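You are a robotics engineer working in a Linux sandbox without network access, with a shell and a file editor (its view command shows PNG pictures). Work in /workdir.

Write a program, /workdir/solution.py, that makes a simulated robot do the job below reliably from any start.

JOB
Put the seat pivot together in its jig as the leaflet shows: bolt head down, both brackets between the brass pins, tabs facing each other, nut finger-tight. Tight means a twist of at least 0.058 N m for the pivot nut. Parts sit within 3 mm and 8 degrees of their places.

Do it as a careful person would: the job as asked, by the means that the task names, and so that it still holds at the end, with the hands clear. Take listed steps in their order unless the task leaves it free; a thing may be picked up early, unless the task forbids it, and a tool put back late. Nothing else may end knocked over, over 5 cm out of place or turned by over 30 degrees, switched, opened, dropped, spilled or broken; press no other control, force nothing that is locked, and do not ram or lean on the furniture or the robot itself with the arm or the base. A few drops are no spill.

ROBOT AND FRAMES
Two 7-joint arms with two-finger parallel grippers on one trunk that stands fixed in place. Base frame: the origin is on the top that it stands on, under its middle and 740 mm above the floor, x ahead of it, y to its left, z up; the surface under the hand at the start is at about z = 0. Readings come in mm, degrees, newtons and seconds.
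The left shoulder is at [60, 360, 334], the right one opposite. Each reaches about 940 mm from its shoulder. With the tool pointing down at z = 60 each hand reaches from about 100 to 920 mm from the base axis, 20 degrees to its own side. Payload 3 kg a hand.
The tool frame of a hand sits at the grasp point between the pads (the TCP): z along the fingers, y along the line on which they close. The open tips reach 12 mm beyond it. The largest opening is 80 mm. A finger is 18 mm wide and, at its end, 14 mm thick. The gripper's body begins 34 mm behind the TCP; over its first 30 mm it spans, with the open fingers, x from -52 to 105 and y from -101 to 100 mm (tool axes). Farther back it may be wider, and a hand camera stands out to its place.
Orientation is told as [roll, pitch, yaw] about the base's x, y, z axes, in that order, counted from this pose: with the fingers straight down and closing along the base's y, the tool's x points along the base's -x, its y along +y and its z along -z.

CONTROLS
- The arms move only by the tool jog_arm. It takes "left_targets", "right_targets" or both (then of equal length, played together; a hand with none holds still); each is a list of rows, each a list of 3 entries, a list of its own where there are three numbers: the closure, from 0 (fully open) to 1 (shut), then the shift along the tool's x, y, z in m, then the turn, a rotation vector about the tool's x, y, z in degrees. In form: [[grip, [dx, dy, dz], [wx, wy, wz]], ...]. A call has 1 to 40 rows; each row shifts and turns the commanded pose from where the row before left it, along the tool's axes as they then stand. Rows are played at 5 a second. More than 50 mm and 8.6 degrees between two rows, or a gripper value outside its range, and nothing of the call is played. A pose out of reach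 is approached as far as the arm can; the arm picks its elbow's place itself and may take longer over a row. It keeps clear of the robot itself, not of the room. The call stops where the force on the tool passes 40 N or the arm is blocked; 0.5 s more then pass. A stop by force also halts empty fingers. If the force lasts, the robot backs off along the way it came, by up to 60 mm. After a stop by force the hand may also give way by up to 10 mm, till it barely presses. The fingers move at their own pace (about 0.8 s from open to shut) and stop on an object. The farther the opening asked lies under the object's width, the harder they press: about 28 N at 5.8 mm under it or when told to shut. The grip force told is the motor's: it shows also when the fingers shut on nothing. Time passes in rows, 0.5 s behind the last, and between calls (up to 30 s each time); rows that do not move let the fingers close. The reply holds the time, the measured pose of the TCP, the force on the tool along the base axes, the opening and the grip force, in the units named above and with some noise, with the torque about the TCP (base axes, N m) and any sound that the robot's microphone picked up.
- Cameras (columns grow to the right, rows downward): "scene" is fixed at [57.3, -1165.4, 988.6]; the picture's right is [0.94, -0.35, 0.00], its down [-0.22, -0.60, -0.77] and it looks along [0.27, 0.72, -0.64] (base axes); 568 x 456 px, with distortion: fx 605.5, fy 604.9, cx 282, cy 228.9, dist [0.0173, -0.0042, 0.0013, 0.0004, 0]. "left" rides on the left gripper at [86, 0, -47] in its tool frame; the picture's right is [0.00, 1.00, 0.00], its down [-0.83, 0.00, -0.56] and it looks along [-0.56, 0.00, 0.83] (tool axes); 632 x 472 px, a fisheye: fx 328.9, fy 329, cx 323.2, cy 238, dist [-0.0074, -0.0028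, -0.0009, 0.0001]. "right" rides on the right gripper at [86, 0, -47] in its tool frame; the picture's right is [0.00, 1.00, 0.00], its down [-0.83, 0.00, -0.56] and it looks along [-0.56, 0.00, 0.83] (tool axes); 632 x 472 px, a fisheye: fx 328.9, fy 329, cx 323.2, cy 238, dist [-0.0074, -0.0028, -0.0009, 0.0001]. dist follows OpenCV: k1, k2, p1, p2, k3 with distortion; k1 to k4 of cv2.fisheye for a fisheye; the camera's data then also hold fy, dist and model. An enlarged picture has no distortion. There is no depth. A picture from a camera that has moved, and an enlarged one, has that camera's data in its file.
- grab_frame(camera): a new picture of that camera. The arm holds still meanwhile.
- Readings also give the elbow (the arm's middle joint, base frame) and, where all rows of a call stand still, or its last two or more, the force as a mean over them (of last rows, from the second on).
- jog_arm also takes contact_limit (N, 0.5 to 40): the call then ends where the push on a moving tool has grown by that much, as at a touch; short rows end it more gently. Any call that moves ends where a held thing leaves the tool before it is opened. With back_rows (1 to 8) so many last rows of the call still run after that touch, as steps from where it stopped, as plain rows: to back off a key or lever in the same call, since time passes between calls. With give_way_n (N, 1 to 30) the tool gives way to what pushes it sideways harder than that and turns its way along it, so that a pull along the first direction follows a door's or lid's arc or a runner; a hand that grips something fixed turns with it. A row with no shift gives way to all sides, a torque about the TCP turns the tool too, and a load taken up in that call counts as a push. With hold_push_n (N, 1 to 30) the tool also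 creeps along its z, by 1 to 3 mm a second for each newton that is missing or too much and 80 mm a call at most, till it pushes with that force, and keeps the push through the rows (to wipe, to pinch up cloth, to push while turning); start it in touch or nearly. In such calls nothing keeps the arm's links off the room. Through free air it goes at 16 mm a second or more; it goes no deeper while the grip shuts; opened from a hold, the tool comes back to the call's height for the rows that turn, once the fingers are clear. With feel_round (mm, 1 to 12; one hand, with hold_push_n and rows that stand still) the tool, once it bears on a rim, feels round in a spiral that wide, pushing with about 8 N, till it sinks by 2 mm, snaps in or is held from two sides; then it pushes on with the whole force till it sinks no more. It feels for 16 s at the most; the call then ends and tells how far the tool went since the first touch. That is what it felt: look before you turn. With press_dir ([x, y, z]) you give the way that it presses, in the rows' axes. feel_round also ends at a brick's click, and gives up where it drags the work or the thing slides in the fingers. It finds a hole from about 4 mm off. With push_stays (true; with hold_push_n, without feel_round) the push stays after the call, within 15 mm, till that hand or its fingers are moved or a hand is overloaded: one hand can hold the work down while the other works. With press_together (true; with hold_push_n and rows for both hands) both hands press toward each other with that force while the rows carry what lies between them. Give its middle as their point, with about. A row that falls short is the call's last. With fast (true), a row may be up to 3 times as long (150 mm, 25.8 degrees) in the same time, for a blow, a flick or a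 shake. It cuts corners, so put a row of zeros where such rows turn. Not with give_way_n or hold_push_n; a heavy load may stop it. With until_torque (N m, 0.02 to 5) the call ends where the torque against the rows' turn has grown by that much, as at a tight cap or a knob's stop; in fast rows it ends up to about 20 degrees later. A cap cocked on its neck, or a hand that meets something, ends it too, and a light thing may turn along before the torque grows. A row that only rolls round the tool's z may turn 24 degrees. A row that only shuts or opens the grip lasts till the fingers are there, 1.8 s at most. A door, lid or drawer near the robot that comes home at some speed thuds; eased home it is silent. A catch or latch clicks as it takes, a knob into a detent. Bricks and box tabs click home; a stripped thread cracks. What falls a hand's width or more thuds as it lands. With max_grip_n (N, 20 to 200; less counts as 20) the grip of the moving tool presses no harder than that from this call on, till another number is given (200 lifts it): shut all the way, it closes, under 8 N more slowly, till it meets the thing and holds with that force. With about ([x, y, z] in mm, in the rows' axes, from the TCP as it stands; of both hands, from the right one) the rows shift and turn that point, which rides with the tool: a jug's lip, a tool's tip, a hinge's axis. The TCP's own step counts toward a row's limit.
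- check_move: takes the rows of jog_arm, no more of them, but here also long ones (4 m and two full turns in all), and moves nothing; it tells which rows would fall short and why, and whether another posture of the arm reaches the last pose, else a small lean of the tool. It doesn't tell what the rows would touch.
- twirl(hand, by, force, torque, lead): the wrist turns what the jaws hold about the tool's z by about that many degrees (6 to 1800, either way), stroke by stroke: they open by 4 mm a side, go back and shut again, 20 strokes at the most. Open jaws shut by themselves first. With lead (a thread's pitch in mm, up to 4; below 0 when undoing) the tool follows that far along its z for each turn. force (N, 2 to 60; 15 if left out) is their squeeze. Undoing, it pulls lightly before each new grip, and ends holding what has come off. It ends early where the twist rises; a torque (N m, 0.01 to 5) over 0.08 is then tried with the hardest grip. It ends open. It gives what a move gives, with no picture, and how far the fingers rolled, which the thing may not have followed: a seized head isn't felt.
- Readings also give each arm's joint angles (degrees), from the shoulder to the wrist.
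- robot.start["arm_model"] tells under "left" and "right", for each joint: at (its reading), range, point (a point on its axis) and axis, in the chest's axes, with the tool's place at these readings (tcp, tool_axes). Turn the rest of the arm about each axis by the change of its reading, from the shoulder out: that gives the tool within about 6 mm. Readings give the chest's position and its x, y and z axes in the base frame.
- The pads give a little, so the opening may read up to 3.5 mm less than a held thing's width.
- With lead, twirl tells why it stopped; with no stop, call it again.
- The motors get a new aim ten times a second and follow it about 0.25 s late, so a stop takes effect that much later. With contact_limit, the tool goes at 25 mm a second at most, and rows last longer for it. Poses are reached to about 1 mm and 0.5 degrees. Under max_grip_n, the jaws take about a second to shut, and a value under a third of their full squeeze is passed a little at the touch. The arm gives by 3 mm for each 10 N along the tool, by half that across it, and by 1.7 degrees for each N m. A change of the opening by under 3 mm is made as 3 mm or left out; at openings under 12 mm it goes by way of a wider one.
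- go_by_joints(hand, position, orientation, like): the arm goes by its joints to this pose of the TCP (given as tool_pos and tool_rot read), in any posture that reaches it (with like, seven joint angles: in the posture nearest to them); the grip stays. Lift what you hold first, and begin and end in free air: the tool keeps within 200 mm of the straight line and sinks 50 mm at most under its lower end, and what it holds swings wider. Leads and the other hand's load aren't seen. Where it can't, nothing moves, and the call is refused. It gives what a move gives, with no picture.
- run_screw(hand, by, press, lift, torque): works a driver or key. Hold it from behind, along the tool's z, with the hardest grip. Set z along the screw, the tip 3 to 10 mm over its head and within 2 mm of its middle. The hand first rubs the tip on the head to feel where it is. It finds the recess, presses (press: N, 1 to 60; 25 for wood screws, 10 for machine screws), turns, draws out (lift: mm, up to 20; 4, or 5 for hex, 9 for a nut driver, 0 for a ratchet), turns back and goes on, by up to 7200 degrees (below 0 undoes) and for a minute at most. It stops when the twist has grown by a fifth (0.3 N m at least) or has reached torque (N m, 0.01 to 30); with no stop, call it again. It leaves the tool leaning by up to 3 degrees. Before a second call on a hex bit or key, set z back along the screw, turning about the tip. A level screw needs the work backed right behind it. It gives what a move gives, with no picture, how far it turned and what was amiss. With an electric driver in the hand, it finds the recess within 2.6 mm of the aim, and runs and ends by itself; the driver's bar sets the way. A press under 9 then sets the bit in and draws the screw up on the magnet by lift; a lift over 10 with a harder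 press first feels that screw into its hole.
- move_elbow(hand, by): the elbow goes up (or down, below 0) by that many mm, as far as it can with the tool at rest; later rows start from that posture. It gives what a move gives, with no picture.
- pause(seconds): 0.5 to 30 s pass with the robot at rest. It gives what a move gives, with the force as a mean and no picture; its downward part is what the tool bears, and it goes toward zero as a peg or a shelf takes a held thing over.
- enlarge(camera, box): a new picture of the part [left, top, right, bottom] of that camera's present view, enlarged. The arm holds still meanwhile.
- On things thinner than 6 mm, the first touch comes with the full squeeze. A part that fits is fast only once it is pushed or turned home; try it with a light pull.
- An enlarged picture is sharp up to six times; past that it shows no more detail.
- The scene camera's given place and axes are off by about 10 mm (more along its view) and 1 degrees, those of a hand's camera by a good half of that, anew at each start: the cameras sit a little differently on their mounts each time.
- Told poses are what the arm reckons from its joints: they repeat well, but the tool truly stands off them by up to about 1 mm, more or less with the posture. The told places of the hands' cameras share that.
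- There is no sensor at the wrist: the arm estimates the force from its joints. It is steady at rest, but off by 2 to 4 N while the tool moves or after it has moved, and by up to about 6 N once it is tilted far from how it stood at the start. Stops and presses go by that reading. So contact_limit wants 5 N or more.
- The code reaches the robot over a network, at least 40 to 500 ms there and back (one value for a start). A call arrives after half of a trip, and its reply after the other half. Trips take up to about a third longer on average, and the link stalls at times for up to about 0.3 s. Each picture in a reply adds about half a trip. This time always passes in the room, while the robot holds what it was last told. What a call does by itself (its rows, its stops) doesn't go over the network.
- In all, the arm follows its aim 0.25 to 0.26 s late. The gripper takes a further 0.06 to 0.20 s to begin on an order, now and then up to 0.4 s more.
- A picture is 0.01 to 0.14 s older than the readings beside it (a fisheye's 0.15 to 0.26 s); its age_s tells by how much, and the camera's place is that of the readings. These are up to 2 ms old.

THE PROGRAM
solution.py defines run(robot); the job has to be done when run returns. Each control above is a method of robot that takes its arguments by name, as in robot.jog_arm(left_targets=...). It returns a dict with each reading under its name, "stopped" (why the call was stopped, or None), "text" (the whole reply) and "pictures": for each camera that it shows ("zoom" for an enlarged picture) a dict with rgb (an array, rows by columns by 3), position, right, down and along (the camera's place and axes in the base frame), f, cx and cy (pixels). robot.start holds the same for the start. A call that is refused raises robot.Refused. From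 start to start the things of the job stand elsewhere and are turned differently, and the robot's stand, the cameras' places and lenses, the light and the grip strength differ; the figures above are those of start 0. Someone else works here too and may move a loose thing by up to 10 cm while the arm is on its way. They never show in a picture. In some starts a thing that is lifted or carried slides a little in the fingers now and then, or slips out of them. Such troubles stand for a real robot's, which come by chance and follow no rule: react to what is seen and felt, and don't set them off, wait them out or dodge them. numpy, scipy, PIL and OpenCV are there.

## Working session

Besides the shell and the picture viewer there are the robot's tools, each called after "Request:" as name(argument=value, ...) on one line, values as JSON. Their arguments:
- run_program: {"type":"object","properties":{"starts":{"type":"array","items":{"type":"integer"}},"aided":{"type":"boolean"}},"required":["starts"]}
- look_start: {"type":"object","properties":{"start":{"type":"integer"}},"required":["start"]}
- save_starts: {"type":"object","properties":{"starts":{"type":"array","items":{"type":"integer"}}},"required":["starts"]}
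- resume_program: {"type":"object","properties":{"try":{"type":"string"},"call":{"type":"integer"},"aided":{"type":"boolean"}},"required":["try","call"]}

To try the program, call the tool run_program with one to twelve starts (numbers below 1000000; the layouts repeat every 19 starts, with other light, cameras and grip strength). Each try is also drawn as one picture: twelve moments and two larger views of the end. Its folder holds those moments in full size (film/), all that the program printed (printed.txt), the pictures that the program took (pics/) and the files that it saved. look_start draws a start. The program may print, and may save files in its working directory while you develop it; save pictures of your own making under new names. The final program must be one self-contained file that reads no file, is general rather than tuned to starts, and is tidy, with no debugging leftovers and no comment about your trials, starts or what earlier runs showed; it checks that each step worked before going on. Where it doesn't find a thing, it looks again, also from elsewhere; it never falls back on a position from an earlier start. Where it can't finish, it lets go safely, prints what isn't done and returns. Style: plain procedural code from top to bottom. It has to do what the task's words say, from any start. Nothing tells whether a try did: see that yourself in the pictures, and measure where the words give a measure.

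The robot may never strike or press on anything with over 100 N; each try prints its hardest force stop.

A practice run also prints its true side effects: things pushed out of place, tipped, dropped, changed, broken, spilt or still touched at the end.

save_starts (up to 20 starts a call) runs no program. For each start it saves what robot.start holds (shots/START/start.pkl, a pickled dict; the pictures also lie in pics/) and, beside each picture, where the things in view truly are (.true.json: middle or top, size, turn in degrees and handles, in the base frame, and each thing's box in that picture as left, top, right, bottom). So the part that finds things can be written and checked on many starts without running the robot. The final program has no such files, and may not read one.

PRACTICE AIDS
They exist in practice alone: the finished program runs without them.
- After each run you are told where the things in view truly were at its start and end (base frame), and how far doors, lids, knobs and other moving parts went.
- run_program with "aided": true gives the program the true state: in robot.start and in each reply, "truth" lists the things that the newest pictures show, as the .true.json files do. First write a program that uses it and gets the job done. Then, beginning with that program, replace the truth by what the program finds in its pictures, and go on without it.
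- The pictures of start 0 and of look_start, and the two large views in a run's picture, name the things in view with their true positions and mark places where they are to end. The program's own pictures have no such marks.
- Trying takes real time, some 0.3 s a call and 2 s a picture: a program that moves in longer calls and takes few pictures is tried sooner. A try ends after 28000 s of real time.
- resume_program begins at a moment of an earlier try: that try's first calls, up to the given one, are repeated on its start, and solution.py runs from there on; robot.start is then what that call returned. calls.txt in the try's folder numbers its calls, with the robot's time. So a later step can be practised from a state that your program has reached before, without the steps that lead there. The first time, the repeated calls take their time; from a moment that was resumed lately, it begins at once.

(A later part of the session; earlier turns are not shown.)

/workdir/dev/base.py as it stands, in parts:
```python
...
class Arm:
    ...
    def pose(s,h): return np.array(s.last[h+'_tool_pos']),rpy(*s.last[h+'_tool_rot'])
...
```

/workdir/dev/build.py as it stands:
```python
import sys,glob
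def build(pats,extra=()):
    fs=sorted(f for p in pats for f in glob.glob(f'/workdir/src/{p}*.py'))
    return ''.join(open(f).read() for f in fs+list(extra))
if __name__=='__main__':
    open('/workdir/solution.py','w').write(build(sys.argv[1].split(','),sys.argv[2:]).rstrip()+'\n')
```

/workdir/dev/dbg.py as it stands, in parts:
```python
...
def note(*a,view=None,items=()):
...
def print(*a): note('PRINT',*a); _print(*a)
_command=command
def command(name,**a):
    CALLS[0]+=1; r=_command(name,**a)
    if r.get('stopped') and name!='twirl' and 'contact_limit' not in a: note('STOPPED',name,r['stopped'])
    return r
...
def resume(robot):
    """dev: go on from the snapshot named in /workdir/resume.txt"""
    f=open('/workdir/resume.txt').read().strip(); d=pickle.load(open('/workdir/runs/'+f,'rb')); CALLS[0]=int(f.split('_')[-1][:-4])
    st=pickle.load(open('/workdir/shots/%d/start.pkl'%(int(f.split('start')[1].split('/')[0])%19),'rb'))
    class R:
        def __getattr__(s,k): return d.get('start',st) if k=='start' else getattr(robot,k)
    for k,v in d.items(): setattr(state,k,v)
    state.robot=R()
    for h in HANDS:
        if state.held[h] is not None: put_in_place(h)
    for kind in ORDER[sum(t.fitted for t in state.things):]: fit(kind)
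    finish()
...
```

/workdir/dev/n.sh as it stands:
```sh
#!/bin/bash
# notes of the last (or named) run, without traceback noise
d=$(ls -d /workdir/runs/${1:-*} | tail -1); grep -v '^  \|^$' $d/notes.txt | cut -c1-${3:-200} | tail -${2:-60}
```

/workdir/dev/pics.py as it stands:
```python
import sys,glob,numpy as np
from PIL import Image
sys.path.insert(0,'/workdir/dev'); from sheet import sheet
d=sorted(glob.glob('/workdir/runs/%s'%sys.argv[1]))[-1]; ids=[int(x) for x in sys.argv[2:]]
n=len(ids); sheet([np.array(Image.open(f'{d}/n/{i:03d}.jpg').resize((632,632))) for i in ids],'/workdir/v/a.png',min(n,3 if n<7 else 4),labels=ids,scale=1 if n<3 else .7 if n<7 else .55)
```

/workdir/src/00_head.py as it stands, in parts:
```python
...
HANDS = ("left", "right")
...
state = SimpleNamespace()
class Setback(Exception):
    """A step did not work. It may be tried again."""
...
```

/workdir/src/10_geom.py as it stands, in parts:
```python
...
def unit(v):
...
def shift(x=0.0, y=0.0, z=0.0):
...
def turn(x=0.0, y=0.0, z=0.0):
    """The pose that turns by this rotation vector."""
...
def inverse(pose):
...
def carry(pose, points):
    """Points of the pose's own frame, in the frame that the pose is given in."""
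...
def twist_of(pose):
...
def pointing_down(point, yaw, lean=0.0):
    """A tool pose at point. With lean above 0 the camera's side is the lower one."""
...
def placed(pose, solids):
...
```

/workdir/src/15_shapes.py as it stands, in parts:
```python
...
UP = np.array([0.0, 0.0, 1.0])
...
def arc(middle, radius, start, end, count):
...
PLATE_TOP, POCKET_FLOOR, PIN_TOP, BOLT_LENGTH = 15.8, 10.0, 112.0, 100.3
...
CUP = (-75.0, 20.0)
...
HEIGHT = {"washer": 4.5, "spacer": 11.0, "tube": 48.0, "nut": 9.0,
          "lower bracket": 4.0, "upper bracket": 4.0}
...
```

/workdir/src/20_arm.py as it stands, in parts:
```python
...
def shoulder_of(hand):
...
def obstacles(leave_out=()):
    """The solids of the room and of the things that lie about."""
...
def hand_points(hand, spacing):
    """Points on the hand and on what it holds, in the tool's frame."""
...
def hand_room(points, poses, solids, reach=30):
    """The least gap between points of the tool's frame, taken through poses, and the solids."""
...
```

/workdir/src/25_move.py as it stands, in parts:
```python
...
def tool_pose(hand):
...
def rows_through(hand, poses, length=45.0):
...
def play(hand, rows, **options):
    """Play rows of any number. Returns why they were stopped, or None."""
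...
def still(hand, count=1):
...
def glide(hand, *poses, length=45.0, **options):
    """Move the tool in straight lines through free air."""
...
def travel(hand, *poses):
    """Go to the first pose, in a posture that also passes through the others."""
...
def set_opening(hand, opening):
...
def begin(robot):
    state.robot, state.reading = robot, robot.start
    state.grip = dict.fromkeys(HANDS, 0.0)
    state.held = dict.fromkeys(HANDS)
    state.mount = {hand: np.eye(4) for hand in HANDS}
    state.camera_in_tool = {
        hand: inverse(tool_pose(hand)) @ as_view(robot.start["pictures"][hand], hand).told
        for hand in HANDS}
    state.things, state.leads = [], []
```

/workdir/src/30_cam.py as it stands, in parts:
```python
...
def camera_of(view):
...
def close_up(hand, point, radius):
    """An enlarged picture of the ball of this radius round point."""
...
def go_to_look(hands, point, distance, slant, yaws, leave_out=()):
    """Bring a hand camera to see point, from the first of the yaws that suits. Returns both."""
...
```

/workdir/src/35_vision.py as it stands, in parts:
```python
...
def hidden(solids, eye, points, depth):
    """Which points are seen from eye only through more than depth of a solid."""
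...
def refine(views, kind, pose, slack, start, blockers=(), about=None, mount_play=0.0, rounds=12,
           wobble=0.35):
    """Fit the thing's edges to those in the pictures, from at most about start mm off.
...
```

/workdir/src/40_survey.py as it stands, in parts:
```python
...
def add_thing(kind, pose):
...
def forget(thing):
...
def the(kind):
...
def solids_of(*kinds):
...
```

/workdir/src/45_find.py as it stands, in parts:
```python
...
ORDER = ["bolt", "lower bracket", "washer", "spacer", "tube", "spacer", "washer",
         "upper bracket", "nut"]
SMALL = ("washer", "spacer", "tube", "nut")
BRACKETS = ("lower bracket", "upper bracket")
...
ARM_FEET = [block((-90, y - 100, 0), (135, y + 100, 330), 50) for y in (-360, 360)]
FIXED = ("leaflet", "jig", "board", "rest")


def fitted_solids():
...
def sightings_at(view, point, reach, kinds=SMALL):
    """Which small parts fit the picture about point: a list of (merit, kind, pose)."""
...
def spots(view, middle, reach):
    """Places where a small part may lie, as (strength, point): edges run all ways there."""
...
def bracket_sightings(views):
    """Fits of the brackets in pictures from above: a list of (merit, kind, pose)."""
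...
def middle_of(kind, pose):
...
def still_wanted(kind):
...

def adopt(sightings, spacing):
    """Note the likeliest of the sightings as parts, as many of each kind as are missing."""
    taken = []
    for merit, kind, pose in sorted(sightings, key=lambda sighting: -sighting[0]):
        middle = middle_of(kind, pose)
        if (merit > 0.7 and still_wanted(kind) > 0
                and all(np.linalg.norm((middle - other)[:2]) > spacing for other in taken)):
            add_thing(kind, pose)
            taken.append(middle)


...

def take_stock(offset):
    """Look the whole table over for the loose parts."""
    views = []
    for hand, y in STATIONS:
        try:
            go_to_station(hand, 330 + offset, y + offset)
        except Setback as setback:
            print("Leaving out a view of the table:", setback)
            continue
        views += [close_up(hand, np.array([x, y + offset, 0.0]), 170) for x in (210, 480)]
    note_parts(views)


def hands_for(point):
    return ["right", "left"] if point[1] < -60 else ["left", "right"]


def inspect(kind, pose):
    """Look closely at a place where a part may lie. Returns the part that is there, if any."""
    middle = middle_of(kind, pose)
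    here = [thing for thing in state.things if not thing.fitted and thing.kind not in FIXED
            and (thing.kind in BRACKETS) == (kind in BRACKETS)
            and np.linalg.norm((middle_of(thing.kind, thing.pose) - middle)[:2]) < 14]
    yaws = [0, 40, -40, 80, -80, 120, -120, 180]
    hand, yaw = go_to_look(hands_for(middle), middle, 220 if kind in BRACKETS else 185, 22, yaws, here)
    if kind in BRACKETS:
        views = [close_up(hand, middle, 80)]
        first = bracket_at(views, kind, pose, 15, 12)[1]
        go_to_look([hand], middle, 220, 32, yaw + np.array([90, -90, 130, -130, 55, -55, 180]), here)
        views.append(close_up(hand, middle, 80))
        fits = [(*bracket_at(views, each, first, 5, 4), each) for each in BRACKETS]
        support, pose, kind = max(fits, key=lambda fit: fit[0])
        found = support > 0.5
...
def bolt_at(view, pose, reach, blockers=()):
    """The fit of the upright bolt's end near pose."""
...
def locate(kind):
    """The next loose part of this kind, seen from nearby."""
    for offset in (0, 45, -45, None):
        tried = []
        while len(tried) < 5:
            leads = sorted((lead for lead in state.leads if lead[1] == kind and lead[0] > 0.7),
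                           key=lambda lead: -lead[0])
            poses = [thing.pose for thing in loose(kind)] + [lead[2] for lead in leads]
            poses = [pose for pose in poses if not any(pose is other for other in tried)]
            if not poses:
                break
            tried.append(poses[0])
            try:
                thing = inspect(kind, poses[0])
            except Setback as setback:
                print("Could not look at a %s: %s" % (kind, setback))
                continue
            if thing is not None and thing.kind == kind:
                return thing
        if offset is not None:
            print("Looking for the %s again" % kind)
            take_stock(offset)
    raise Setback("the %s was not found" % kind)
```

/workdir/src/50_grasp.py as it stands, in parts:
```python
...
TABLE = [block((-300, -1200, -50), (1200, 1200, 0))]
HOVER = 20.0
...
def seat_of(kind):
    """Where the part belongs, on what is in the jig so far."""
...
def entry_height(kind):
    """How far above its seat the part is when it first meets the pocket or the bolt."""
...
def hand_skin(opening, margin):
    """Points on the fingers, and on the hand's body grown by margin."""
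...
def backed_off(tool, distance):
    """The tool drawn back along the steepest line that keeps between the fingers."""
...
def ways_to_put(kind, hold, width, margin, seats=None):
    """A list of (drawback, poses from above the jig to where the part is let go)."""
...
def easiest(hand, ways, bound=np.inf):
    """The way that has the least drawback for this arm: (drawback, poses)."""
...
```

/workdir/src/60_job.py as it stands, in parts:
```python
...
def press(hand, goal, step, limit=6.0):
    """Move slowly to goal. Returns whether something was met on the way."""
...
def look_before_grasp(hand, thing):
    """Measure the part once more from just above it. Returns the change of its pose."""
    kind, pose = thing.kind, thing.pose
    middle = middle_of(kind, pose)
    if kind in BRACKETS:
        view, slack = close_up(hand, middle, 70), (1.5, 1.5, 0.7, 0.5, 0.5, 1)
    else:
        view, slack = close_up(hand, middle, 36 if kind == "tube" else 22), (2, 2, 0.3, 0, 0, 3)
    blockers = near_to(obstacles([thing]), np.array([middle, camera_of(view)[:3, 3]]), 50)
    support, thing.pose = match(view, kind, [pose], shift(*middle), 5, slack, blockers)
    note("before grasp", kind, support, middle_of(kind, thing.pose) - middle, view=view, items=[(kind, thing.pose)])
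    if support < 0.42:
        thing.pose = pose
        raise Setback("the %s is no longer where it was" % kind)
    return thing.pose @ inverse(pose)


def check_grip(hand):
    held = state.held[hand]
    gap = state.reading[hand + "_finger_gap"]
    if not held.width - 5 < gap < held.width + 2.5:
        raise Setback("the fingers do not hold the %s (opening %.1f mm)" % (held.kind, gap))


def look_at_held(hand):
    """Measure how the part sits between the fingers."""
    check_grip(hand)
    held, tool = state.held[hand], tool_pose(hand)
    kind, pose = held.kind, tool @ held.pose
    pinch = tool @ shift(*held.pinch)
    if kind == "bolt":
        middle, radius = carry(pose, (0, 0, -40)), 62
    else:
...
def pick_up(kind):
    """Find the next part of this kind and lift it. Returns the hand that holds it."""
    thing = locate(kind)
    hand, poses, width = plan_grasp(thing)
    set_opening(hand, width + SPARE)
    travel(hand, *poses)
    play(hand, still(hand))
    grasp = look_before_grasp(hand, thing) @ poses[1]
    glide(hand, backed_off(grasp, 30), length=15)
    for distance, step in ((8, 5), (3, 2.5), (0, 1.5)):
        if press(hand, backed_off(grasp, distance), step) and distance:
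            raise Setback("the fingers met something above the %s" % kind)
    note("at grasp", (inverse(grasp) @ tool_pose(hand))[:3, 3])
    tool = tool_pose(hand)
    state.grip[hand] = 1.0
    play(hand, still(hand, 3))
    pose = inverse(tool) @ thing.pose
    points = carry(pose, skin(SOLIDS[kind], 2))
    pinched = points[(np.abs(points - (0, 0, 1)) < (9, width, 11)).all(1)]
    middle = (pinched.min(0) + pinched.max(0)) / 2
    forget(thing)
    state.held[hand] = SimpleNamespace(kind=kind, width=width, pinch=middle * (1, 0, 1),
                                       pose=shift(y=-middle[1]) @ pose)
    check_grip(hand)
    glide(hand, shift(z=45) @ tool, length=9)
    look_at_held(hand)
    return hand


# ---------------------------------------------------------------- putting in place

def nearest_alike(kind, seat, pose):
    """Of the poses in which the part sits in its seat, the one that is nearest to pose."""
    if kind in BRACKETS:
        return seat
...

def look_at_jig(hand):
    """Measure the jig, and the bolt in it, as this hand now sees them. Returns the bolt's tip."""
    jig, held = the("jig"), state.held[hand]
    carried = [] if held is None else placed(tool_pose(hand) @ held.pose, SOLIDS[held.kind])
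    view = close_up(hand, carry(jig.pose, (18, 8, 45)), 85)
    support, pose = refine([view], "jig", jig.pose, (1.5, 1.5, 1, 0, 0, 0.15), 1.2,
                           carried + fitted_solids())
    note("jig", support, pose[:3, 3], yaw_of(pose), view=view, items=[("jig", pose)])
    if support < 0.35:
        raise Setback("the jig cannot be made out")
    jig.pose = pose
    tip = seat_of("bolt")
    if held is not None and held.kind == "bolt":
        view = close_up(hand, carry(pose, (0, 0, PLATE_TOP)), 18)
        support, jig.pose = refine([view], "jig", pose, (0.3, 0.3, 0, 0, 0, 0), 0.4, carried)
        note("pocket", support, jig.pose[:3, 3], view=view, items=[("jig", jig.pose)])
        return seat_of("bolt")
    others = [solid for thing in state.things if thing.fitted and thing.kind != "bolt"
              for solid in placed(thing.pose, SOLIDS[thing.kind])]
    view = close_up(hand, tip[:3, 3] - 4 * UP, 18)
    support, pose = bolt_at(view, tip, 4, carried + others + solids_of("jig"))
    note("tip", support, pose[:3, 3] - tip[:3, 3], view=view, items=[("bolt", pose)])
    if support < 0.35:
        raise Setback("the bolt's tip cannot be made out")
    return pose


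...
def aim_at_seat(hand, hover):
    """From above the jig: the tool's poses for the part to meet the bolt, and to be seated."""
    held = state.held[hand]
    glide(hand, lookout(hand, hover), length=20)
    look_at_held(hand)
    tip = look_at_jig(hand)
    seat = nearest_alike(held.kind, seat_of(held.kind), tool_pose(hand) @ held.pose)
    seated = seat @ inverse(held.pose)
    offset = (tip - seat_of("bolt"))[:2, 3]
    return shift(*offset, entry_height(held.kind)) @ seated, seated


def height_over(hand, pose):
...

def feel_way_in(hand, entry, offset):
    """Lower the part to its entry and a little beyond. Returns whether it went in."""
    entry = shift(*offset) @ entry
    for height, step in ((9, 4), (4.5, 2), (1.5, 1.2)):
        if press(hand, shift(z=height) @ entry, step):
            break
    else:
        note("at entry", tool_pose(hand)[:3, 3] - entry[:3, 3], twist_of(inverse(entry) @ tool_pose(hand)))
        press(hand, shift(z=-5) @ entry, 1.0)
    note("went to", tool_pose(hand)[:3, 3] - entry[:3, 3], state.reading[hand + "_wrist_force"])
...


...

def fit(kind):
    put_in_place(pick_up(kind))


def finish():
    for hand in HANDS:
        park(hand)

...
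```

View /workdir/v/a.png

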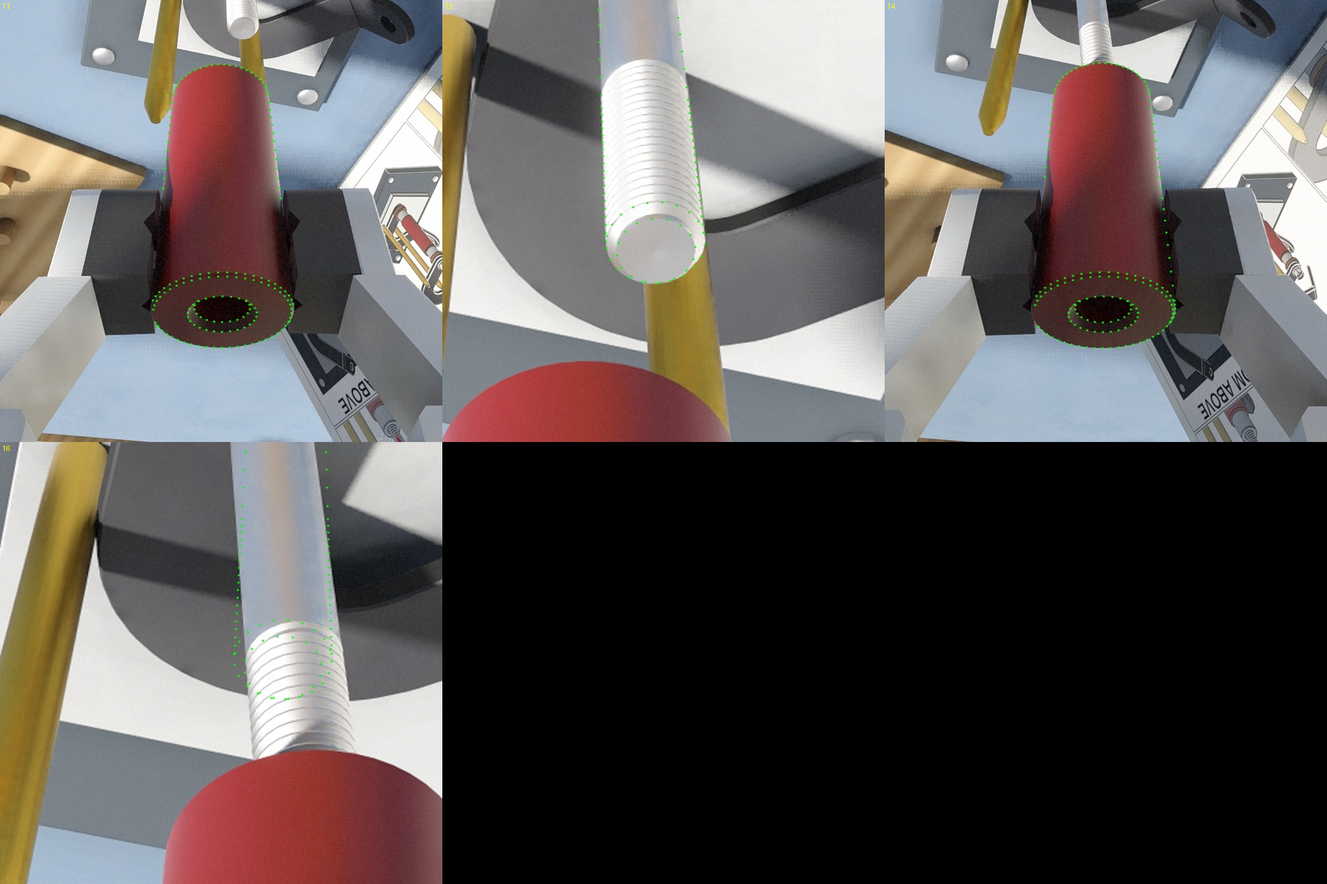

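```bash
cd /workdir && python3 - <<'EOF'
p='dev/dbg.py'; s=open(p).read()
s=s.replace("CALLS[0]+=1; r=_command(name,**a)","r=_command(name,**a); CALLS[0]+=1")
s=s.replace('''    state.robot=R()
''','''    state.robot=R(); state.reading=robot.start if 'left_tool_pos' in robot.start else state.reading
    if os.path.exists('/workdir/exp.py'): return exec(open('/workdir/exp.py').read(),globals())
''')
open(p,'w').write(s)
EOF
cat > exp.py <<'EOF'
h='left'; t0=tool_pose(h)
def rep(tag): note(tag,tool_pose(h)[:3,3]-t0[:3,3],state.reading[h+'_wrist_force'],state.reading[h+'_wrist_torque'],state.reading['stopped'],state.reading.get('sound',''))
for i in range(16):
    play(h,[[1.0,[0,0,0.001*(1 if i<9 else 4)],[0,0,0]]]+still(h,3)); rep(i)
    if state.reading[h+'_wrist_force'][2]>25: break
v=close_up(h,carry(the('jig').pose,(0,0,60)),70); note('x',view=v)
EOF
python3 dev/build.py 0,1,2,3,4,5,6 dev/dbg.py; echo 015_start3/state_241.pkl > resume.txt
```

```text
(no output)
```

Request:
resume_program(try="015_start3", call=252, aided=true)

```text
start 3: the program ran to its end; ended at 524 s after 17 calls; force stops 0; side effects: pivot tube is still touched; picture: runs/016_start3/film.png
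truly, at the start (base frame, mm): pivot bolt middle [335.0, 134.0, 58.0], turned -87.0 degrees; lower hinge bracket middle [318.0, -361.0, 36.0], turned -105.0 degrees; leather pivot washer middle [289.0, 132.0, 18.0], turned -87.0 degrees; pivot spacer middle [312.0, -254.0, 6.0], turned 118.0 degrees; pivot tube middle [509.0, 130.0, 24.0], turned 135.0 degrees; pivot spacer middle [470.0, 135.0, 6.0], turned 179.0 degrees; leather pivot washer middle [292.0, 77.0, 18.0], turned -87.0 degrees; upper hinge bracket middle [283.0, -486.0, 31.0], turned -105.0 degrees; pivot nut middle [441.0, 12.0, 5.0], turned -9.0 degrees; leaflet middle [591.0, -241.0, 133.0], turned -95.0 degrees; hardware board middle [319.0, 58.0, 15.0], turned -87.0 degrees
truly, at the end (base frame, mm): pivot bolt middle [371.0, -130.0, 61.0], turned -150.0 degrees; lower hinge bracket middle [408.0, -163.0, 32.0], turned -90.0 degrees; leather pivot washer middle [289.0, 132.0, 18.0], turned -87.0 degrees; pivot spacer middle [312.0, -254.0, 6.0], turned 118.0 degrees; pivot tube middle [371.0, -131.0, 102.0], turned 62.0 degrees; pivot spacer middle [470.0, 135.0, 6.0], turned 179.0 degrees; leather pivot washer middle [370.0, -130.0, 23.0], turned -151.0 degrees; upper hinge bracket middle [283.0, -486.0, 31.0], turned -105.0 degrees; pivot nut middle [441.0, 12.0, 5.0], turned -9.0 degrees; hardware board middle [319.0, 58.0, 15.0], turned -87.0 degrees; leaflet middle [591.0, -241.0, 133.0], turned -95.0 degrees; bracket rest middle [290.0, -425.0, 21.0], turned -105.0 degrees
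```

```bash
cd /workdir && dev/n.sh '' 100 160
```

```text
c242 499s  0 [ 0.2  0.1 -1.5] [-0.5, 1.1, 0.9] [-0.3, 0.09, -0.1] None 
c243 500s  1 [ 0.   0.1 -2.1] [-0.3, 1.9, 0.4] [-0.33, 0.09, -0.05] None 
c244 502s  2 [ 0.   0.  -2.4] [-0.4, 1.9, 1.2] [-0.31, 0.08, -0.05] None 
c245 504s  3 [ 0.1  0.  -2.5] [0.2, 2.1, 4.4] [-0.32, 0.05, -0.04] None 
c246 505s  4 [ 0.2 -0.1 -3.9] [0.1, 2.5, 3.6] [-0.28, 0.03, -0.02] None 
c247 507s  5 [ 0.  -0.1 -4.8] [0.6, 1.9, 3.0] [-0.17, 0.15, -0.15] None 
c248 509s  6 [ 0.  -0.2 -5.8] [0.8, 0.9, 2.5] [-0.17, 0.16, -0.13] None 
c249 510s  7 [ 0.2 -0.4 -5.8] [0.2, 1.1, 4.3] [-0.12, 0.12, -0.12] None 
c250 512s  8 [ 0.2  0.  -6. ] [0.0, 1.2, 5.5] [-0.12, 0.06, -0.04] None 
c251 514s  9 [ 0.5 -0.2 -9.6] [-0.8, 1.8, 7.8] [-0.11, -0.03, 0.07] None 
c252 515s  10 [  0.5  -0.2 -13.1] [0.5, 3.0, 8.9] [-0.4, 0.25, 0.11] None 
c253 517s  11 [  0.1  -0.2 -17.6] [1.2, 2.7, 5.4] [-0.32, 0.2, 0.0] None 
c254 519s  12 [  0.3  -0.2 -21.2] [-0.9, 2.3, 7.2] [-0.23, -0.07, -0.04] None 
c255 520s  13 [  0.3  -0.7 -25.3] [-2.0, 2.5, 7.2] [-0.23, -0.06, -0.02] None 
c256 522s  14 [  0.6  -0.4 -29.6] [-0.8, 3.2, 7.9] [-0.31, -0.12, 0.03] None 
c257 524s  15 [  0.9   0.1 -33.5] [-0.8, 2.2, 8.7] [-0.26, -0.01, 0.01] None 
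c258 524s [0] x
c258 524s  END cpu 1 real 128
```

```bash
cd /workdir && rm exp.py && python3 - <<'EOF'
p='src/60_job.py'; s=open(p).read()
a=s.index('def feel_way_in'); b=s.index('def fit(kind)')
s=s[:a]+'''def feel_way_in(hand, entry):
    """Lower the held part to its entry and a little beyond. Returns whether it went in."""
    held = state.held[hand]
    limit = FIRM if held.kind == "tube" else 10
    for height, step in ((9, 4), (4.5, 2), (1.5, 1.2)):
        if press(hand, shift(z=height) @ entry, step):
            break
    else:
        note("at entry", tool_pose(hand)[:3, 3] - entry[:3, 3], twist_of(inverse(entry) @ tool_pose(hand)))
        if press(hand, shift(z=-6) @ entry, 1.0, limit) and height_over(hand, entry) < -1.5:
            press(hand, shift(z=-6) @ entry, 1.0, FIRM)
    note("went to", tool_pose(hand)[:3, 3] - entry[:3, 3], state.reading[hand + "_wrist_force"])
    if held.kind != "tube":
        look_at_held(hand)
    depth = (entry @ held.aimed)[2, 3] - (tool_pose(hand) @ held.pose)[2, 3]
    note("depth", depth)
    return depth > 2.5


def let_go(hand):
    held = state.held[hand]
    set_opening(hand, held.width + 8)
    state.held[hand] = None


def screw_on(hand, entry):
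    press(hand, shift(z=4) @ entry, 2)
    press(hand, shift(z=-4) @ entry, 0.8)
    note("nut at", tool_pose(hand)[:3, 3] - entry[:3, 3], state.reading[hand + "_wrist_force"])
    for i in range(3):
        reply = command("twirl", hand=hand, by=1080, force=15, torque=0.07, lead=1.25)
        note(reply["text"].replace("\\n", " | ")[:330], tool_pose(hand)[:3, 3] - entry[:3, 3])


def put_in_place(hand):
    """Carry the held part to the jig and set it on its seat."""
    held = state.held[hand]
    kind = held.kind
    seats = [seat_of(kind) @ turn(z=yaw) for yaw in range(0, 360, 60)] if kind == "bolt" else None
    poses = easiest(hand, ways_to_put(kind, inverse(held.pose), held.width, 0, seats))[1]
    if poses is None:
        raise Setback("the %s cannot be put in place as it is held" % kind)
    drop = poses[1][2, 3] - poses[0][2, 3] + entry_height(kind) + HOVER
    travel(hand, *poses)
    for offset in [(0, 0), (0, 0)] + list(arc((0, 0), 0.6, 0, 300, 6)):
        entry, seated = aim_at_seat(hand, poses[0])
        held.aimed = held.pose
        glide(hand, shift(z=HOVER - 4) @ entry)
        if kind == "nut":
            screw_on(hand, entry)
            break
        if feel_way_in(hand, shift(*offset) @ entry):
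            limit = FIRM if kind == "tube" else 10
            if height_over(hand, seated) > drop + 4:
                press(hand, shift(z=drop + 3) @ seated, 4, limit)
            met = press(hand, shift(z=drop or -1.5) @ seated, 1.0, limit)
            note("seated", met, drop, tool_pose(hand)[:3, 3] - seated[:3, 3], state.reading[hand + "_wrist_force"])
            break
        glide(hand, shift(z=HOVER) @ entry, length=6)
    else:
        raise Setback("the %s does not go in" % kind)
    let_go(hand)
    thing = add_thing(kind, seat_of(kind))
    thing.fitted = True
    glide(hand, shift(z=HOVER + 10) @ entry, length=12)
    if kind == "tube":
        press_down(hand, thing)


def press_down(hand, thing):
    """Push the top part of the stack home, with a fingertip on each side of the bolt."""
    top = thing.pose[2, 3] + HEIGHT[thing.kind] / 2
    points, ways = hand_skin(12, 3), []
    for yaw in range(0, 360, 30):
        home = pointing_down((*thing.pose[:2, 3], top + 12), yaw)
        if hand_room(points, [shift(z=2) @ home], solids_of("jig", "leaflet")) > 2:
            ways.append((0, [shift(z=PIN_TOP + 50 - top) @ home, home]))
    poses = easiest(hand, ways)[1]
    if poses is None:
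        raise Setback("the %s cannot be pressed down" % thing.kind)
    travel(hand, *poses)
    set_opening(hand, 12)
    before = the("jig").pose
    look_at_jig(hand)
    home = the("jig").pose @ inverse(before) @ poses[1]
    press(hand, shift(z=5) @ home, 4, FIRM)
    press(hand, shift(z=-12) @ home, 1.2, FIRM)
    note("pressed", tool_pose(hand)[:3, 3] - home[:3, 3], state.reading[hand + "_wrist_force"], state.reading[hand + "_finger_gap"])
    glide(hand, poses[0], length=12)


'''+s[b:]
s=s.replace('''# ---------------------------------------------------------------- putting in place
''','''# ---------------------------------------------------------------- putting in place

FIRM = 30.0

''')
open(p,'w').write(s)
EOF
python3 dev/build.py 0,1,2,3,4,5,6 dev/dbg.py; echo 015_start3/state_241.pkl > resume.txt; python3 - <<'EOF'
import shutil; shutil.copy('/workdir/runs/015_start3/state_241.pkl','/workdir/runs/015_start3/state_240.pkl'); open('/workdir/resume.txt','w').write('015_start3/state_240.pkl')
EOF
```

```text
(no output)
```

Request:
resume_program(try="015_start3", call=240, aided=true)

```text
start 3: the program ran to its end; ended at 746 s after 155 calls; force stops 0; side effects: pivot nut is still touched; picture: runs/017_start3/film.png
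truly, at the start (base frame, mm): pivot bolt middle [335.0, 134.0, 58.0], turned -87.0 degrees; lower hinge bracket middle [318.0, -361.0, 36.0], turned -105.0 degrees; leather pivot washer middle [289.0, 132.0, 18.0], turned -87.0 degrees; pivot spacer middle [312.0, -254.0, 6.0], turned 118.0 degrees; pivot tube middle [509.0, 130.0, 24.0], turned 135.0 degrees; pivot spacer middle [470.0, 135.0, 6.0], turned 179.0 degrees; leather pivot washer middle [292.0, 77.0, 18.0], turned -87.0 degrees; upper hinge bracket middle [283.0, -486.0, 31.0], turned -105.0 degrees; pivot nut middle [441.0, 12.0, 5.0], turned -9.0 degrees; leaflet middle [591.0, -241.0, 133.0], turned -95.0 degrees; hardware board middle [319.0, 58.0, 15.0], turned -87.0 degrees
truly, at the end (base frame, mm): pivot bolt middle [371.0, -136.0, 61.0], turned -150.0 degrees; lower hinge bracket middle [408.0, -164.0, 33.0], turned -90.0 degrees; leather pivot washer middle [371.0, -140.0, 90.0], turned -25.0 degrees; pivot spacer middle [312.0, -254.0, 6.0], turned 118.0 degrees; pivot tube middle [371.0, -135.0, 52.0], turned 62.0 degrees; pivot spacer middle [370.0, -139.0, 81.0], turned -177.0 degrees; leather pivot washer middle [370.0, -131.0, 25.0], turned -151.0 degrees; upper hinge bracket middle [407.0, -169.0, 69.0], turned -91.0 degrees; pivot nut middle [371.0, -131.0, 135.0], turned -60.0 degrees; hardware board middle [319.0, 58.0, 15.0], turned -87.0 degrees; leaflet middle [591.0, -241.0, 133.0], turned -95.0 degrees; bracket rest middle [290.0, -425.0, 21.0], turned -105.0 degrees
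CRASH
```

```bash
cd /workdir && dev/n.sh '' 100 420 | grep -v ' jig \| at grasp\|small\|before gr\|grasp cost\|at entry'
```

```text
c240 478s  ===== put left cpu 1 real 69
c246 488s [0] held tube 0.75 [ 0.26  0.48 -0.48] [ 0.2  -0.19 -0.51] 22.00
c248 488s [2] tip 0.70 [ 0.14 -0.62  0.37]
c253 499s  went to [ 0.46 -0.45 -4.25] [-0.7, 2.3, 4.3]
c253 499s  depth 4.25
c255 506s  seated False -0.00 [0.6  0.12 0.13] [0.1, 1.9, 8.6]
c261 516s [4] tip 0.62 [0.56 0.42 0.23]
c263 526s  pressed [ 0.68 -0.7  -7.64] [0.4, 0.4, 8.2] 12.00
c264 529s  ===== pick spacer cpu 3 real 129
c278 549s [7] held spacer 0.71 [-0.39 -0.97  0.58] [ 0.09  0.31 -0.07] 16.80
c278 549s  ===== put left cpu 5 real 146
c284 560s [8] held spacer 0.65 [ 0.06  0.48 -0.03] [ 0.01 -0.01 -0.02] 16.80
c286 560s [10] tip 0.61 [ 1.08 -0.11  0.2 ]
c291 571s  went to [-0.28  0.76 -5.99] [0.1, 2.7, -0.5]
c292 571s [11] held spacer 0.67 [-0.27 -0.22 -0.23] [ 0.05 -0.03  0.  ] 16.80
c292 571s  depth 6.22
c294 576s  seated False 0.00 [ 0.3   0.45 -1.91] [-0.1, 3.3, -0.9]
c296 580s  ===== pick washer cpu 7 real 181
c310 601s [14] held washer 0.65 [ 0.24 -0.25 -0.72] [0.46 0.3  0.03] 23.20
c310 601s  ===== put left cpu 9 real 201
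c316 611s [15] held washer 0.65 [-0.32  0.39  0.18] [ 0.01 -0.1  -0.02] 23.20
c318 611s [17] tip 0.53 [0.71 0.74 0.09]
c323 623s  went to [ 0.45 -0.45 -6.54] [-0.6, 0.8, -2.0]
c324 623s [18] held washer 0.63 [ 0.16 -0.33  0.13] [-0.13 -0.03  0.05] 23.20
c324 623s  depth 6.40
c326 627s  seated False -0.00 [-0.04 -0.41 -0.  ] [1.1, 3.5, 0.6]
c328 630s  ===== pick upper bracket cpu 11 real 242
c337 648s [19] upper bracket [0.61, 0.74] [ 256.3  -443.76   43.42] 0.25
c350 674s [21] held upper bracket 0.73 [-0.49 -0.17 -0.44] [ 0.17  0.21 -0.15] 20.80
c350 674s  ===== put right cpu 20 real 285
c357 685s [22] held upper bracket 0.64 [-0.2   0.25 -0.25] [ 0.42 -0.04 -0.36] 20.80
c359 685s [24] tip 0.54 [-0.04  0.62  0.24]
c364 696s  went to [ 0.64 -0.78 -6.6 ] [-1.4, 1.1, -1.4]
c366 696s [25] held upper bracket 0.57 [ 0.22 -0.33  0.18] [0.28 0.1  0.27] 20.80
c366 696s  depth 6.36
c368 701s  seated False 0.00 [-0.2   0.25 -1.89] [-1.3, 0.0, -2.5]
c370 704s  ===== pick nut cpu 22 real 346
c387 735s [28] held nut 0.66 [-0.18 -0.67  0.64] [ 0.54  0.04 -0.15] 12.40
c387 735s  ===== put left cpu 24 real 373
c393 743s [29] held nut 0.68 [0.62 0.57 0.56] [ 0.06 -0.07 -0.12] 12.40
c395 743s [31] tip 0.18 [ 1.98 -4.51 -0.07]
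c395 743s  run(robot)
<run_path>.Setback: the bolt's tip cannot be made out
c395 743s  END cpu 25 real 388
```

```bash
cd /workdir && python3 dev/pics.py '017*' 1 3 25 30
```

```text
(no output)
```

View /workdir/v/a.png

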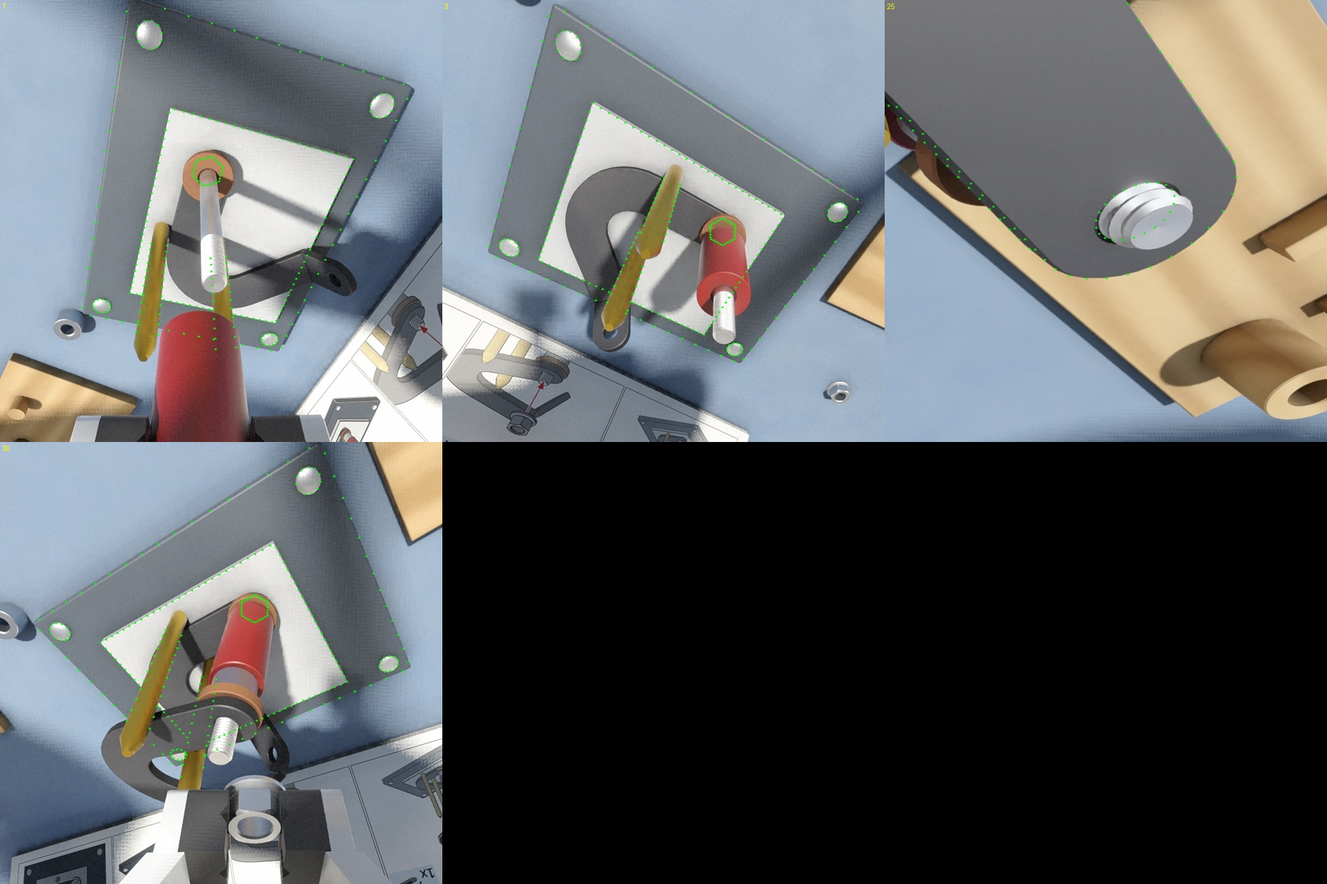

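```bash
cd /workdir && python3 - <<'EOF'
p='src/60_job.py'; s=open(p).read()
s=s.replace('''    view = close_up(hand, tip[:3, 3] - 4 * UP, 18)
    support, pose = bolt_at(view, tip, 4, carried + others + solids_of("jig"))
''','''    view = close_up(hand, tip[:3, 3] - 4 * UP, 22)
    support, pose = bolt_at(view, tip, 12, carried + others + solids_of("jig"))
    pose = leaning_to(pose[:3, 3]) @ tip
    support, pose = refine([view], "bolt", pose, (0.5, 0.5, 0.4, 0, 0, 0), 0.4,
                           carried + placed(leaning_to(pose[:3, 3]), others) + solids_of("jig"))
''')
s=s.replace('''def look_at_jig(hand):''','''def leaning_to(tip):
    """The motion that takes the upright stack to one whose bolt points to tip."""
    foot = the("jig").pose @ shift(z=POCKET_FLOOR + 3)
    axis = unit(carry(inverse(foot), tip))
    return foot @ turn(*np.degrees(np.cross(UP, axis))) @ inverse(foot)


def look_at_jig(hand):''')
s=s.replace('''    offset = (tip - seat_of("bolt"))[:2, 3]
    return shift(*offset, entry_height(held.kind)) @ seated, seated
''','''    entry = shift(z=entry_height(held.kind)) @ seated
    if held.kind == "nut":
        return leaning_to(tip[:3, 3]) @ entry, seated
    return shift(*(tip - seat_of("bolt"))[:2, 3]) @ entry, seated
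''')
open(p,'w').write(s)
EOF
python3 dev/build.py 0,1,2,3,4,5,6 dev/dbg.py
```

```text
(no output)
```

Request:
run_program(starts=[3], aided=true)

```text
start 3: the program ran to its end; ended at 363 s after 198 calls; force stops 0; side effects: none; picture: runs/018_start3/film.png
truly, at the start (base frame, mm): pivot bolt middle [335.0, 134.0, 58.0], turned -87.0 degrees; lower hinge bracket middle [318.0, -361.0, 36.0], turned -105.0 degrees; leather pivot washer middle [289.0, 132.0, 18.0], turned -87.0 degrees; pivot spacer middle [312.0, -254.0, 6.0], turned 118.0 degrees; pivot tube middle [509.0, 130.0, 24.0], turned 135.0 degrees; pivot spacer middle [470.0, 135.0, 6.0], turned 179.0 degrees; leather pivot washer middle [292.0, 77.0, 18.0], turned -87.0 degrees; upper hinge bracket middle [283.0, -486.0, 31.0], turned -105.0 degrees; pivot nut middle [441.0, 12.0, 5.0], turned -9.0 degrees; leaflet middle [591.0, -241.0, 133.0], turned -95.0 degrees; hardware board middle [319.0, 58.0, 15.0], turned -87.0 degrees
truly, at the end (base frame, mm): pivot bolt middle [370.0, -130.0, 61.0], turned -150.0 degrees; lower hinge bracket middle [408.0, -163.0, 32.0], turned -90.0 degrees; leather pivot washer middle [370.0, -130.0, 23.0], turned -166.0 degrees; pivot spacer middle [245.0, -226.0, 6.0], turned 118.0 degrees; pivot tube middle [509.0, 130.0, 24.0], turned 135.0 degrees; pivot spacer middle [470.0, 135.0, 6.0], turned 179.0 degrees; leather pivot washer middle [292.0, 77.0, 18.0], turned -87.0 degrees; upper hinge bracket middle [283.0, -486.0, 31.0], turned -105.0 degrees; pivot nut middle [441.0, 12.0, 5.0], turned -9.0 degrees; bracket rest middle [290.0, -425.0, 21.0], turned -105.0 degrees; leaflet middle [591.0, -241.0, 133.0],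 turned -95.0 degrees; hardware board middle [319.0, 58.0, 15.0], turned -87.0 degrees
CRASH
```

```bash
cd /workdir; dev/n.sh '' 200 420 | grep -v ' jig \| at grasp\|small\|before gr\|grasp cost\|at entry\|held \|===== put\|depth'
```

```text
c26 33s  board [0.727, 0.609]
c26 33s  rest [0.467, 0.335]
c66 109s  board [0.745, 0.626]
c66 109s  rest [0.561, 0.364]
c66 109s  ===== pick bolt cpu 46 real 125
c72 151s [0] bolt 0.54 [334.81 133.64 108.33]
c90 173s [5] pocket 0.73 [ 370.01 -130.37   -0.15]
c95 183s  went to [-0.01  0.   -4.92] [-1.2, 2.9, 1.4]
c98 186s  seated False 0.00 [-0.01 -0.1   0.88] [-1.5, 3.2, 3.1]
c100 189s  ===== pick lower bracket cpu 49 real 187
c105 199s  refused go_by_joints was refused: it found no way there; nothing moved [-32.2 -25.6  36.5 170.7  16.9  57.6 -14.3] [-55.4  -26.51  51.4  168.12 -52.19  23.34 -15.65] [ 402.97 -462.08  179.08]
c112 212s [7] lower bracket [0.75, 0.64] [ 290.86 -318.52   21.96] 0.10
c139 257s [12] tip 0.65 [0.   0.5  0.21]
c144 268s  went to [-0.56 -0.5  -5.77] [0.4, 1.2, -0.8]
c148 277s  seated False 0.00 [-0.06 -0.5   0.03] [0.4, 2.6, 2.6]
c150 282s  ===== pick washer cpu 55 real 281
c172 312s [19] tip 0.66 [ 0.01 -0.49  0.5 ]
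c177 322s  went to [ 0.11 -1.13 -6.03] [0.7, 4.2, 0.1]
c180 327s  seated False 50.70 [ 0.22 -0.32 50.57] [-1.4, 3.6, 1.0]
c182 331s  ===== pick spacer cpu 58 real 332
c197 363s  Traceback (most recent call last):
<run_path>.Setback: the spacer is no longer where it was
c197 363s  END cpu 62 real 357
```

```bash
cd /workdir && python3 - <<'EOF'
p='src/45_find.py'; s=open(p).read()
a=s.index('def adopt('); b=s.index('def take_stock')
s=s[:a]+'''def known_at(kind, pose, spacing):
    """The loose parts, brackets or else small ones, that are known to lie about here."""
    return [thing for thing in state.things if not thing.fitted and thing.kind not in FIXED
            and (thing.kind in BRACKETS) == (kind in BRACKETS) and np.linalg.norm(
                (middle_of(thing.kind, thing.pose) - middle_of(kind, pose))[:2]) < spacing]


def adopt(sightings, spacing):
    """Note the likeliest of the sightings as parts, as many of each kind as are missing."""
    for merit, kind, pose in sorted(sightings, key=lambda sighting: -sighting[0]):
        if merit > 0.7 and still_wanted(kind) > 0 and not known_at(kind, pose, spacing):
            add_thing(kind, pose)


def note_missing(views):
    """Look in pictures from above for the parts whose places are not known."""
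    if any(still_wanted(kind) for kind in BRACKETS):
        sightings = bracket_sightings(views)
        adopt(sightings, 40)
        state.leads += sightings
    kinds = [kind for kind in SMALL if still_wanted(kind)]
    small = [(camera_of(view)[:3, 3], sighting) for view in views if kinds
             for _, point in spots(view, view.target, 230)
             for sighting in sightings_at(view, point, 5, kinds)]
    adopt([sighting for _, sighting in small if sighting[1] == "tube"], 16)
    small = [(merit, kind, pose) for eye, (merit, kind, pose) in small if merit > 0.7 and (
        kind == "tube" or not hidden(solids_of("tube"), eye, pose[None, :3, 3], -2)[0])]
    adopt(small, 16)
    state.leads += small


def note_parts(views):
    """Replace what is known of the loose parts by what these pictures from above show."""
    state.things = [thing for thing in state.things if thing.fitted or thing.kind in FIXED]
    state.leads = []
    if still_wanted("bolt"):
        add_thing("bolt", the("board").pose @ shift(*CUP, 8 + BOLT_LENGTH))
    note_missing(views)


def look_around(point):
    """Look for a part that has left its place, round that place."""
    point = point * (1, 1, 0)
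    hand = go_to_look(hands_for(point), point, 400, 8, YAWS)[0]
    view = close_up(hand, point, 170)
    note_missing([view])
    note("around", view=view, items=[(thing.kind, thing.pose) for thing in state.things if thing.kind in ORDER])


'''+s[b:]
s=s.replace('''    here = [thing for thing in state.things if not thing.fitted and thing.kind not in FIXED
            and (thing.kind in BRACKETS) == (kind in BRACKETS)
            and np.linalg.norm((middle_of(thing.kind, thing.pose) - middle)[:2]) < 14]
    yaws = [0, 40, -40, 80, -80, 120, -120, 180]
''','''    here = known_at(kind, pose, 14)
''').replace("22, yaws, here)","22, YAWS, here)")
s=s.replace('''FIXED = ("leaflet", "jig", "board", "rest")
''','''FIXED = ("leaflet", "jig", "board", "rest")
YAWS = (0, 40, -40, 80, -80, 120, -120, 180)
''')
s=s.replace('''            tried.append(poses[0])
            try:
                thing = inspect(kind, poses[0])
''','''            tried.append(poses[0])
            try:
                thing = inspect(kind, poses[0])
                if thing is None and len(tried) == 1:
                    look_around(middle_of(kind, poses[0]))
''')
s=s.replace('''def hands_for(point):
    return ["right", "left"] if point[1] < -60 else ["left", "right"]
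''','''def hands_for(point):
    """The hands, the better one for this place first: the nearer, unless it is cramped there."""
    reach = {hand: np.linalg.norm((point - shoulder_of(hand))[:2]) for hand in HANDS}
    return sorted(HANDS, key=lambda hand: max(reach[hand], 6 * (400 - reach[hand])))
''')
open(p,'w').write(s)

p='src/60_job.py'; s=open(p).read()
s=s.replace('''    if support < 0.42:
        thing.pose = pose
        raise''','''    if support < 0.42:
        forget(thing)
        state.lost_at = middle
        raise''')
s=s.replace('''    state.held[hand] = SimpleNamespace(kind=kind, width=width, pinch=middle * (1, 0, 1),
                                       pose=shift(y=-middle[1]) @ pose)
''','''    state.held[hand] = SimpleNamespace(kind=kind, width=width, pinch=middle * (1, 0, 1),
                                       pose=shift(y=-middle[1]) @ pose, taken_at=tool)
''')
a=s.index('def check_grip'); b=s.index('def look_at_held')
s=s[:a]+'''def holding(hand):
    held = state.held[hand]
    return held.width - 5 < state.reading[hand + "_finger_gap"] < held.width + 2.5


def check_grip(hand):
    if not holding(hand):
        raise Setback("the fingers do not hold the %s" % state.held[hand].kind)


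'''+s[b:]
a=s.index('def fit(kind)')
s=s[:a]+'''# ---------------------------------------------------------------- the job

def withdraw(hand):
    """Raise a hand that stands close to things."""
    tool = tool_pose(hand)
    if hand_room(hand_points(hand, 10), [tool], obstacles() + TABLE, 60) < 30:
        play(hand, rows_through(hand, [backed_off(tool, 45)], 8) + still(hand), contact_limit=15)


def put_back(hand):
    """Set the held part down where it was taken from."""
    held = state.held[hand]
    withdraw(hand)
    above = shift(z=45) @ held.taken_at
    travel(hand, above, held.taken_at)
    press(hand, held.taken_at, 2)
    add_thing(held.kind, tool_pose(hand) @ held.pose)
    let_go(hand)
    withdraw(hand)


def recover():
    """After a setback: empty the hands, and look for a part that has gone astray."""
    for hand in HANDS:
        held = state.held[hand]
        if held is not None:
            play(hand, still(hand, 4))
            if holding(hand):
                put_back(hand)
            else:
                state.lost_at = middle_of(held.kind, tool_pose(hand) @ held.pose)
                let_go(hand)
        withdraw(hand)
    if state.lost_at is not None:
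        place, state.lost_at = state.lost_at, None
        look_around(place)


def fit(kind):
    """Fetch a part and put it in place, in several attempts if need be."""
    for attempt in range(6):
        try:
            if attempt:
                recover()
            put_in_place(pick_up(kind))
            return
        except Setback as setback:
            print("Setback with the %s: %s" % (kind, setback))
    raise Setback("the %s could not be fitted" % kind)


'''+s[s.index('def finish'):]
open(p,'w').write(s)
p='src/25_move.py'; s=open(p).read()
s=s.replace("    state.things, state.leads = [], []","    state.things, state.leads, state.lost_at = [], [], None")
open(p,'w').write(s)
p='dev/dbg.py'; s=open(p).read()
s=s.replace("    for k,v in d.items(): setattr(state,k,v)\n","    state.lost_at=None\n    for k,v in d.items(): setattr(state,k,v)\n")
open(p,'w').write(s)
EOF
python3 dev/build.py 0,1,2,3,4,5,6 dev/dbg.py; echo 018_start3/state_182.pkl > resume.txt; ls runs/018_start3/state*
```

```text
runs/018_start3/state_100.pkl
runs/018_start3/state_130.pkl
runs/018_start3/state_150.pkl
runs/018_start3/state_164.pkl
runs/018_start3/state_182.pkl
runs/018_start3/state_66.pkl
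runs/018_start3/state_84.pkl
```

Request:
resume_program(try="018_start3", call=182, aided=true)

```text
start 3: the program ran to its end; ended at 852 s after 228 calls; force stops 0; side effects: none; picture: runs/019_start3/film.png
truly, at the start (base frame, mm): pivot bolt middle [335.0, 134.0, 58.0], turned -87.0 degrees; lower hinge bracket middle [318.0, -361.0, 36.0], turned -105.0 degrees; leather pivot washer middle [289.0, 132.0, 18.0], turned -87.0 degrees; pivot spacer middle [312.0, -254.0, 6.0], turned 118.0 degrees; pivot tube middle [509.0, 130.0, 24.0], turned 135.0 degrees; pivot spacer middle [470.0, 135.0, 6.0], turned 179.0 degrees; leather pivot washer middle [292.0, 77.0, 18.0], turned -87.0 degrees; upper hinge bracket middle [283.0, -486.0, 31.0], turned -105.0 degrees; pivot nut middle [441.0, 12.0, 5.0], turned -9.0 degrees; leaflet middle [591.0, -241.0, 133.0], turned -95.0 degrees; hardware board middle [319.0, 58.0, 15.0], turned -87.0 degrees
truly, at the end (base frame, mm): pivot bolt middle [370.0, -130.0, 61.0], turned -152.0 degrees; lower hinge bracket middle [408.0, -162.0, 32.0], turned -88.0 degrees; leather pivot washer middle [370.0, -130.0, 23.0], turned -172.0 degrees; pivot spacer middle [370.0, -130.0, 89.0], turned 134.0 degrees; pivot tube middle [370.0, -130.0, 60.0], turned 63.0 degrees; pivot spacer middle [370.0, -130.0, 30.0], turned 91.0 degrees; leather pivot washer middle [370.0, -130.0, 97.0], turned -148.0 degrees; upper hinge bracket middle [408.0, -162.0, 88.0], turned -90.0 degrees; pivot nut middle [370.0, -130.0, 108.0], turned -94.0 degrees
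Setback with the spacer: the spacer is no longer where it was
```

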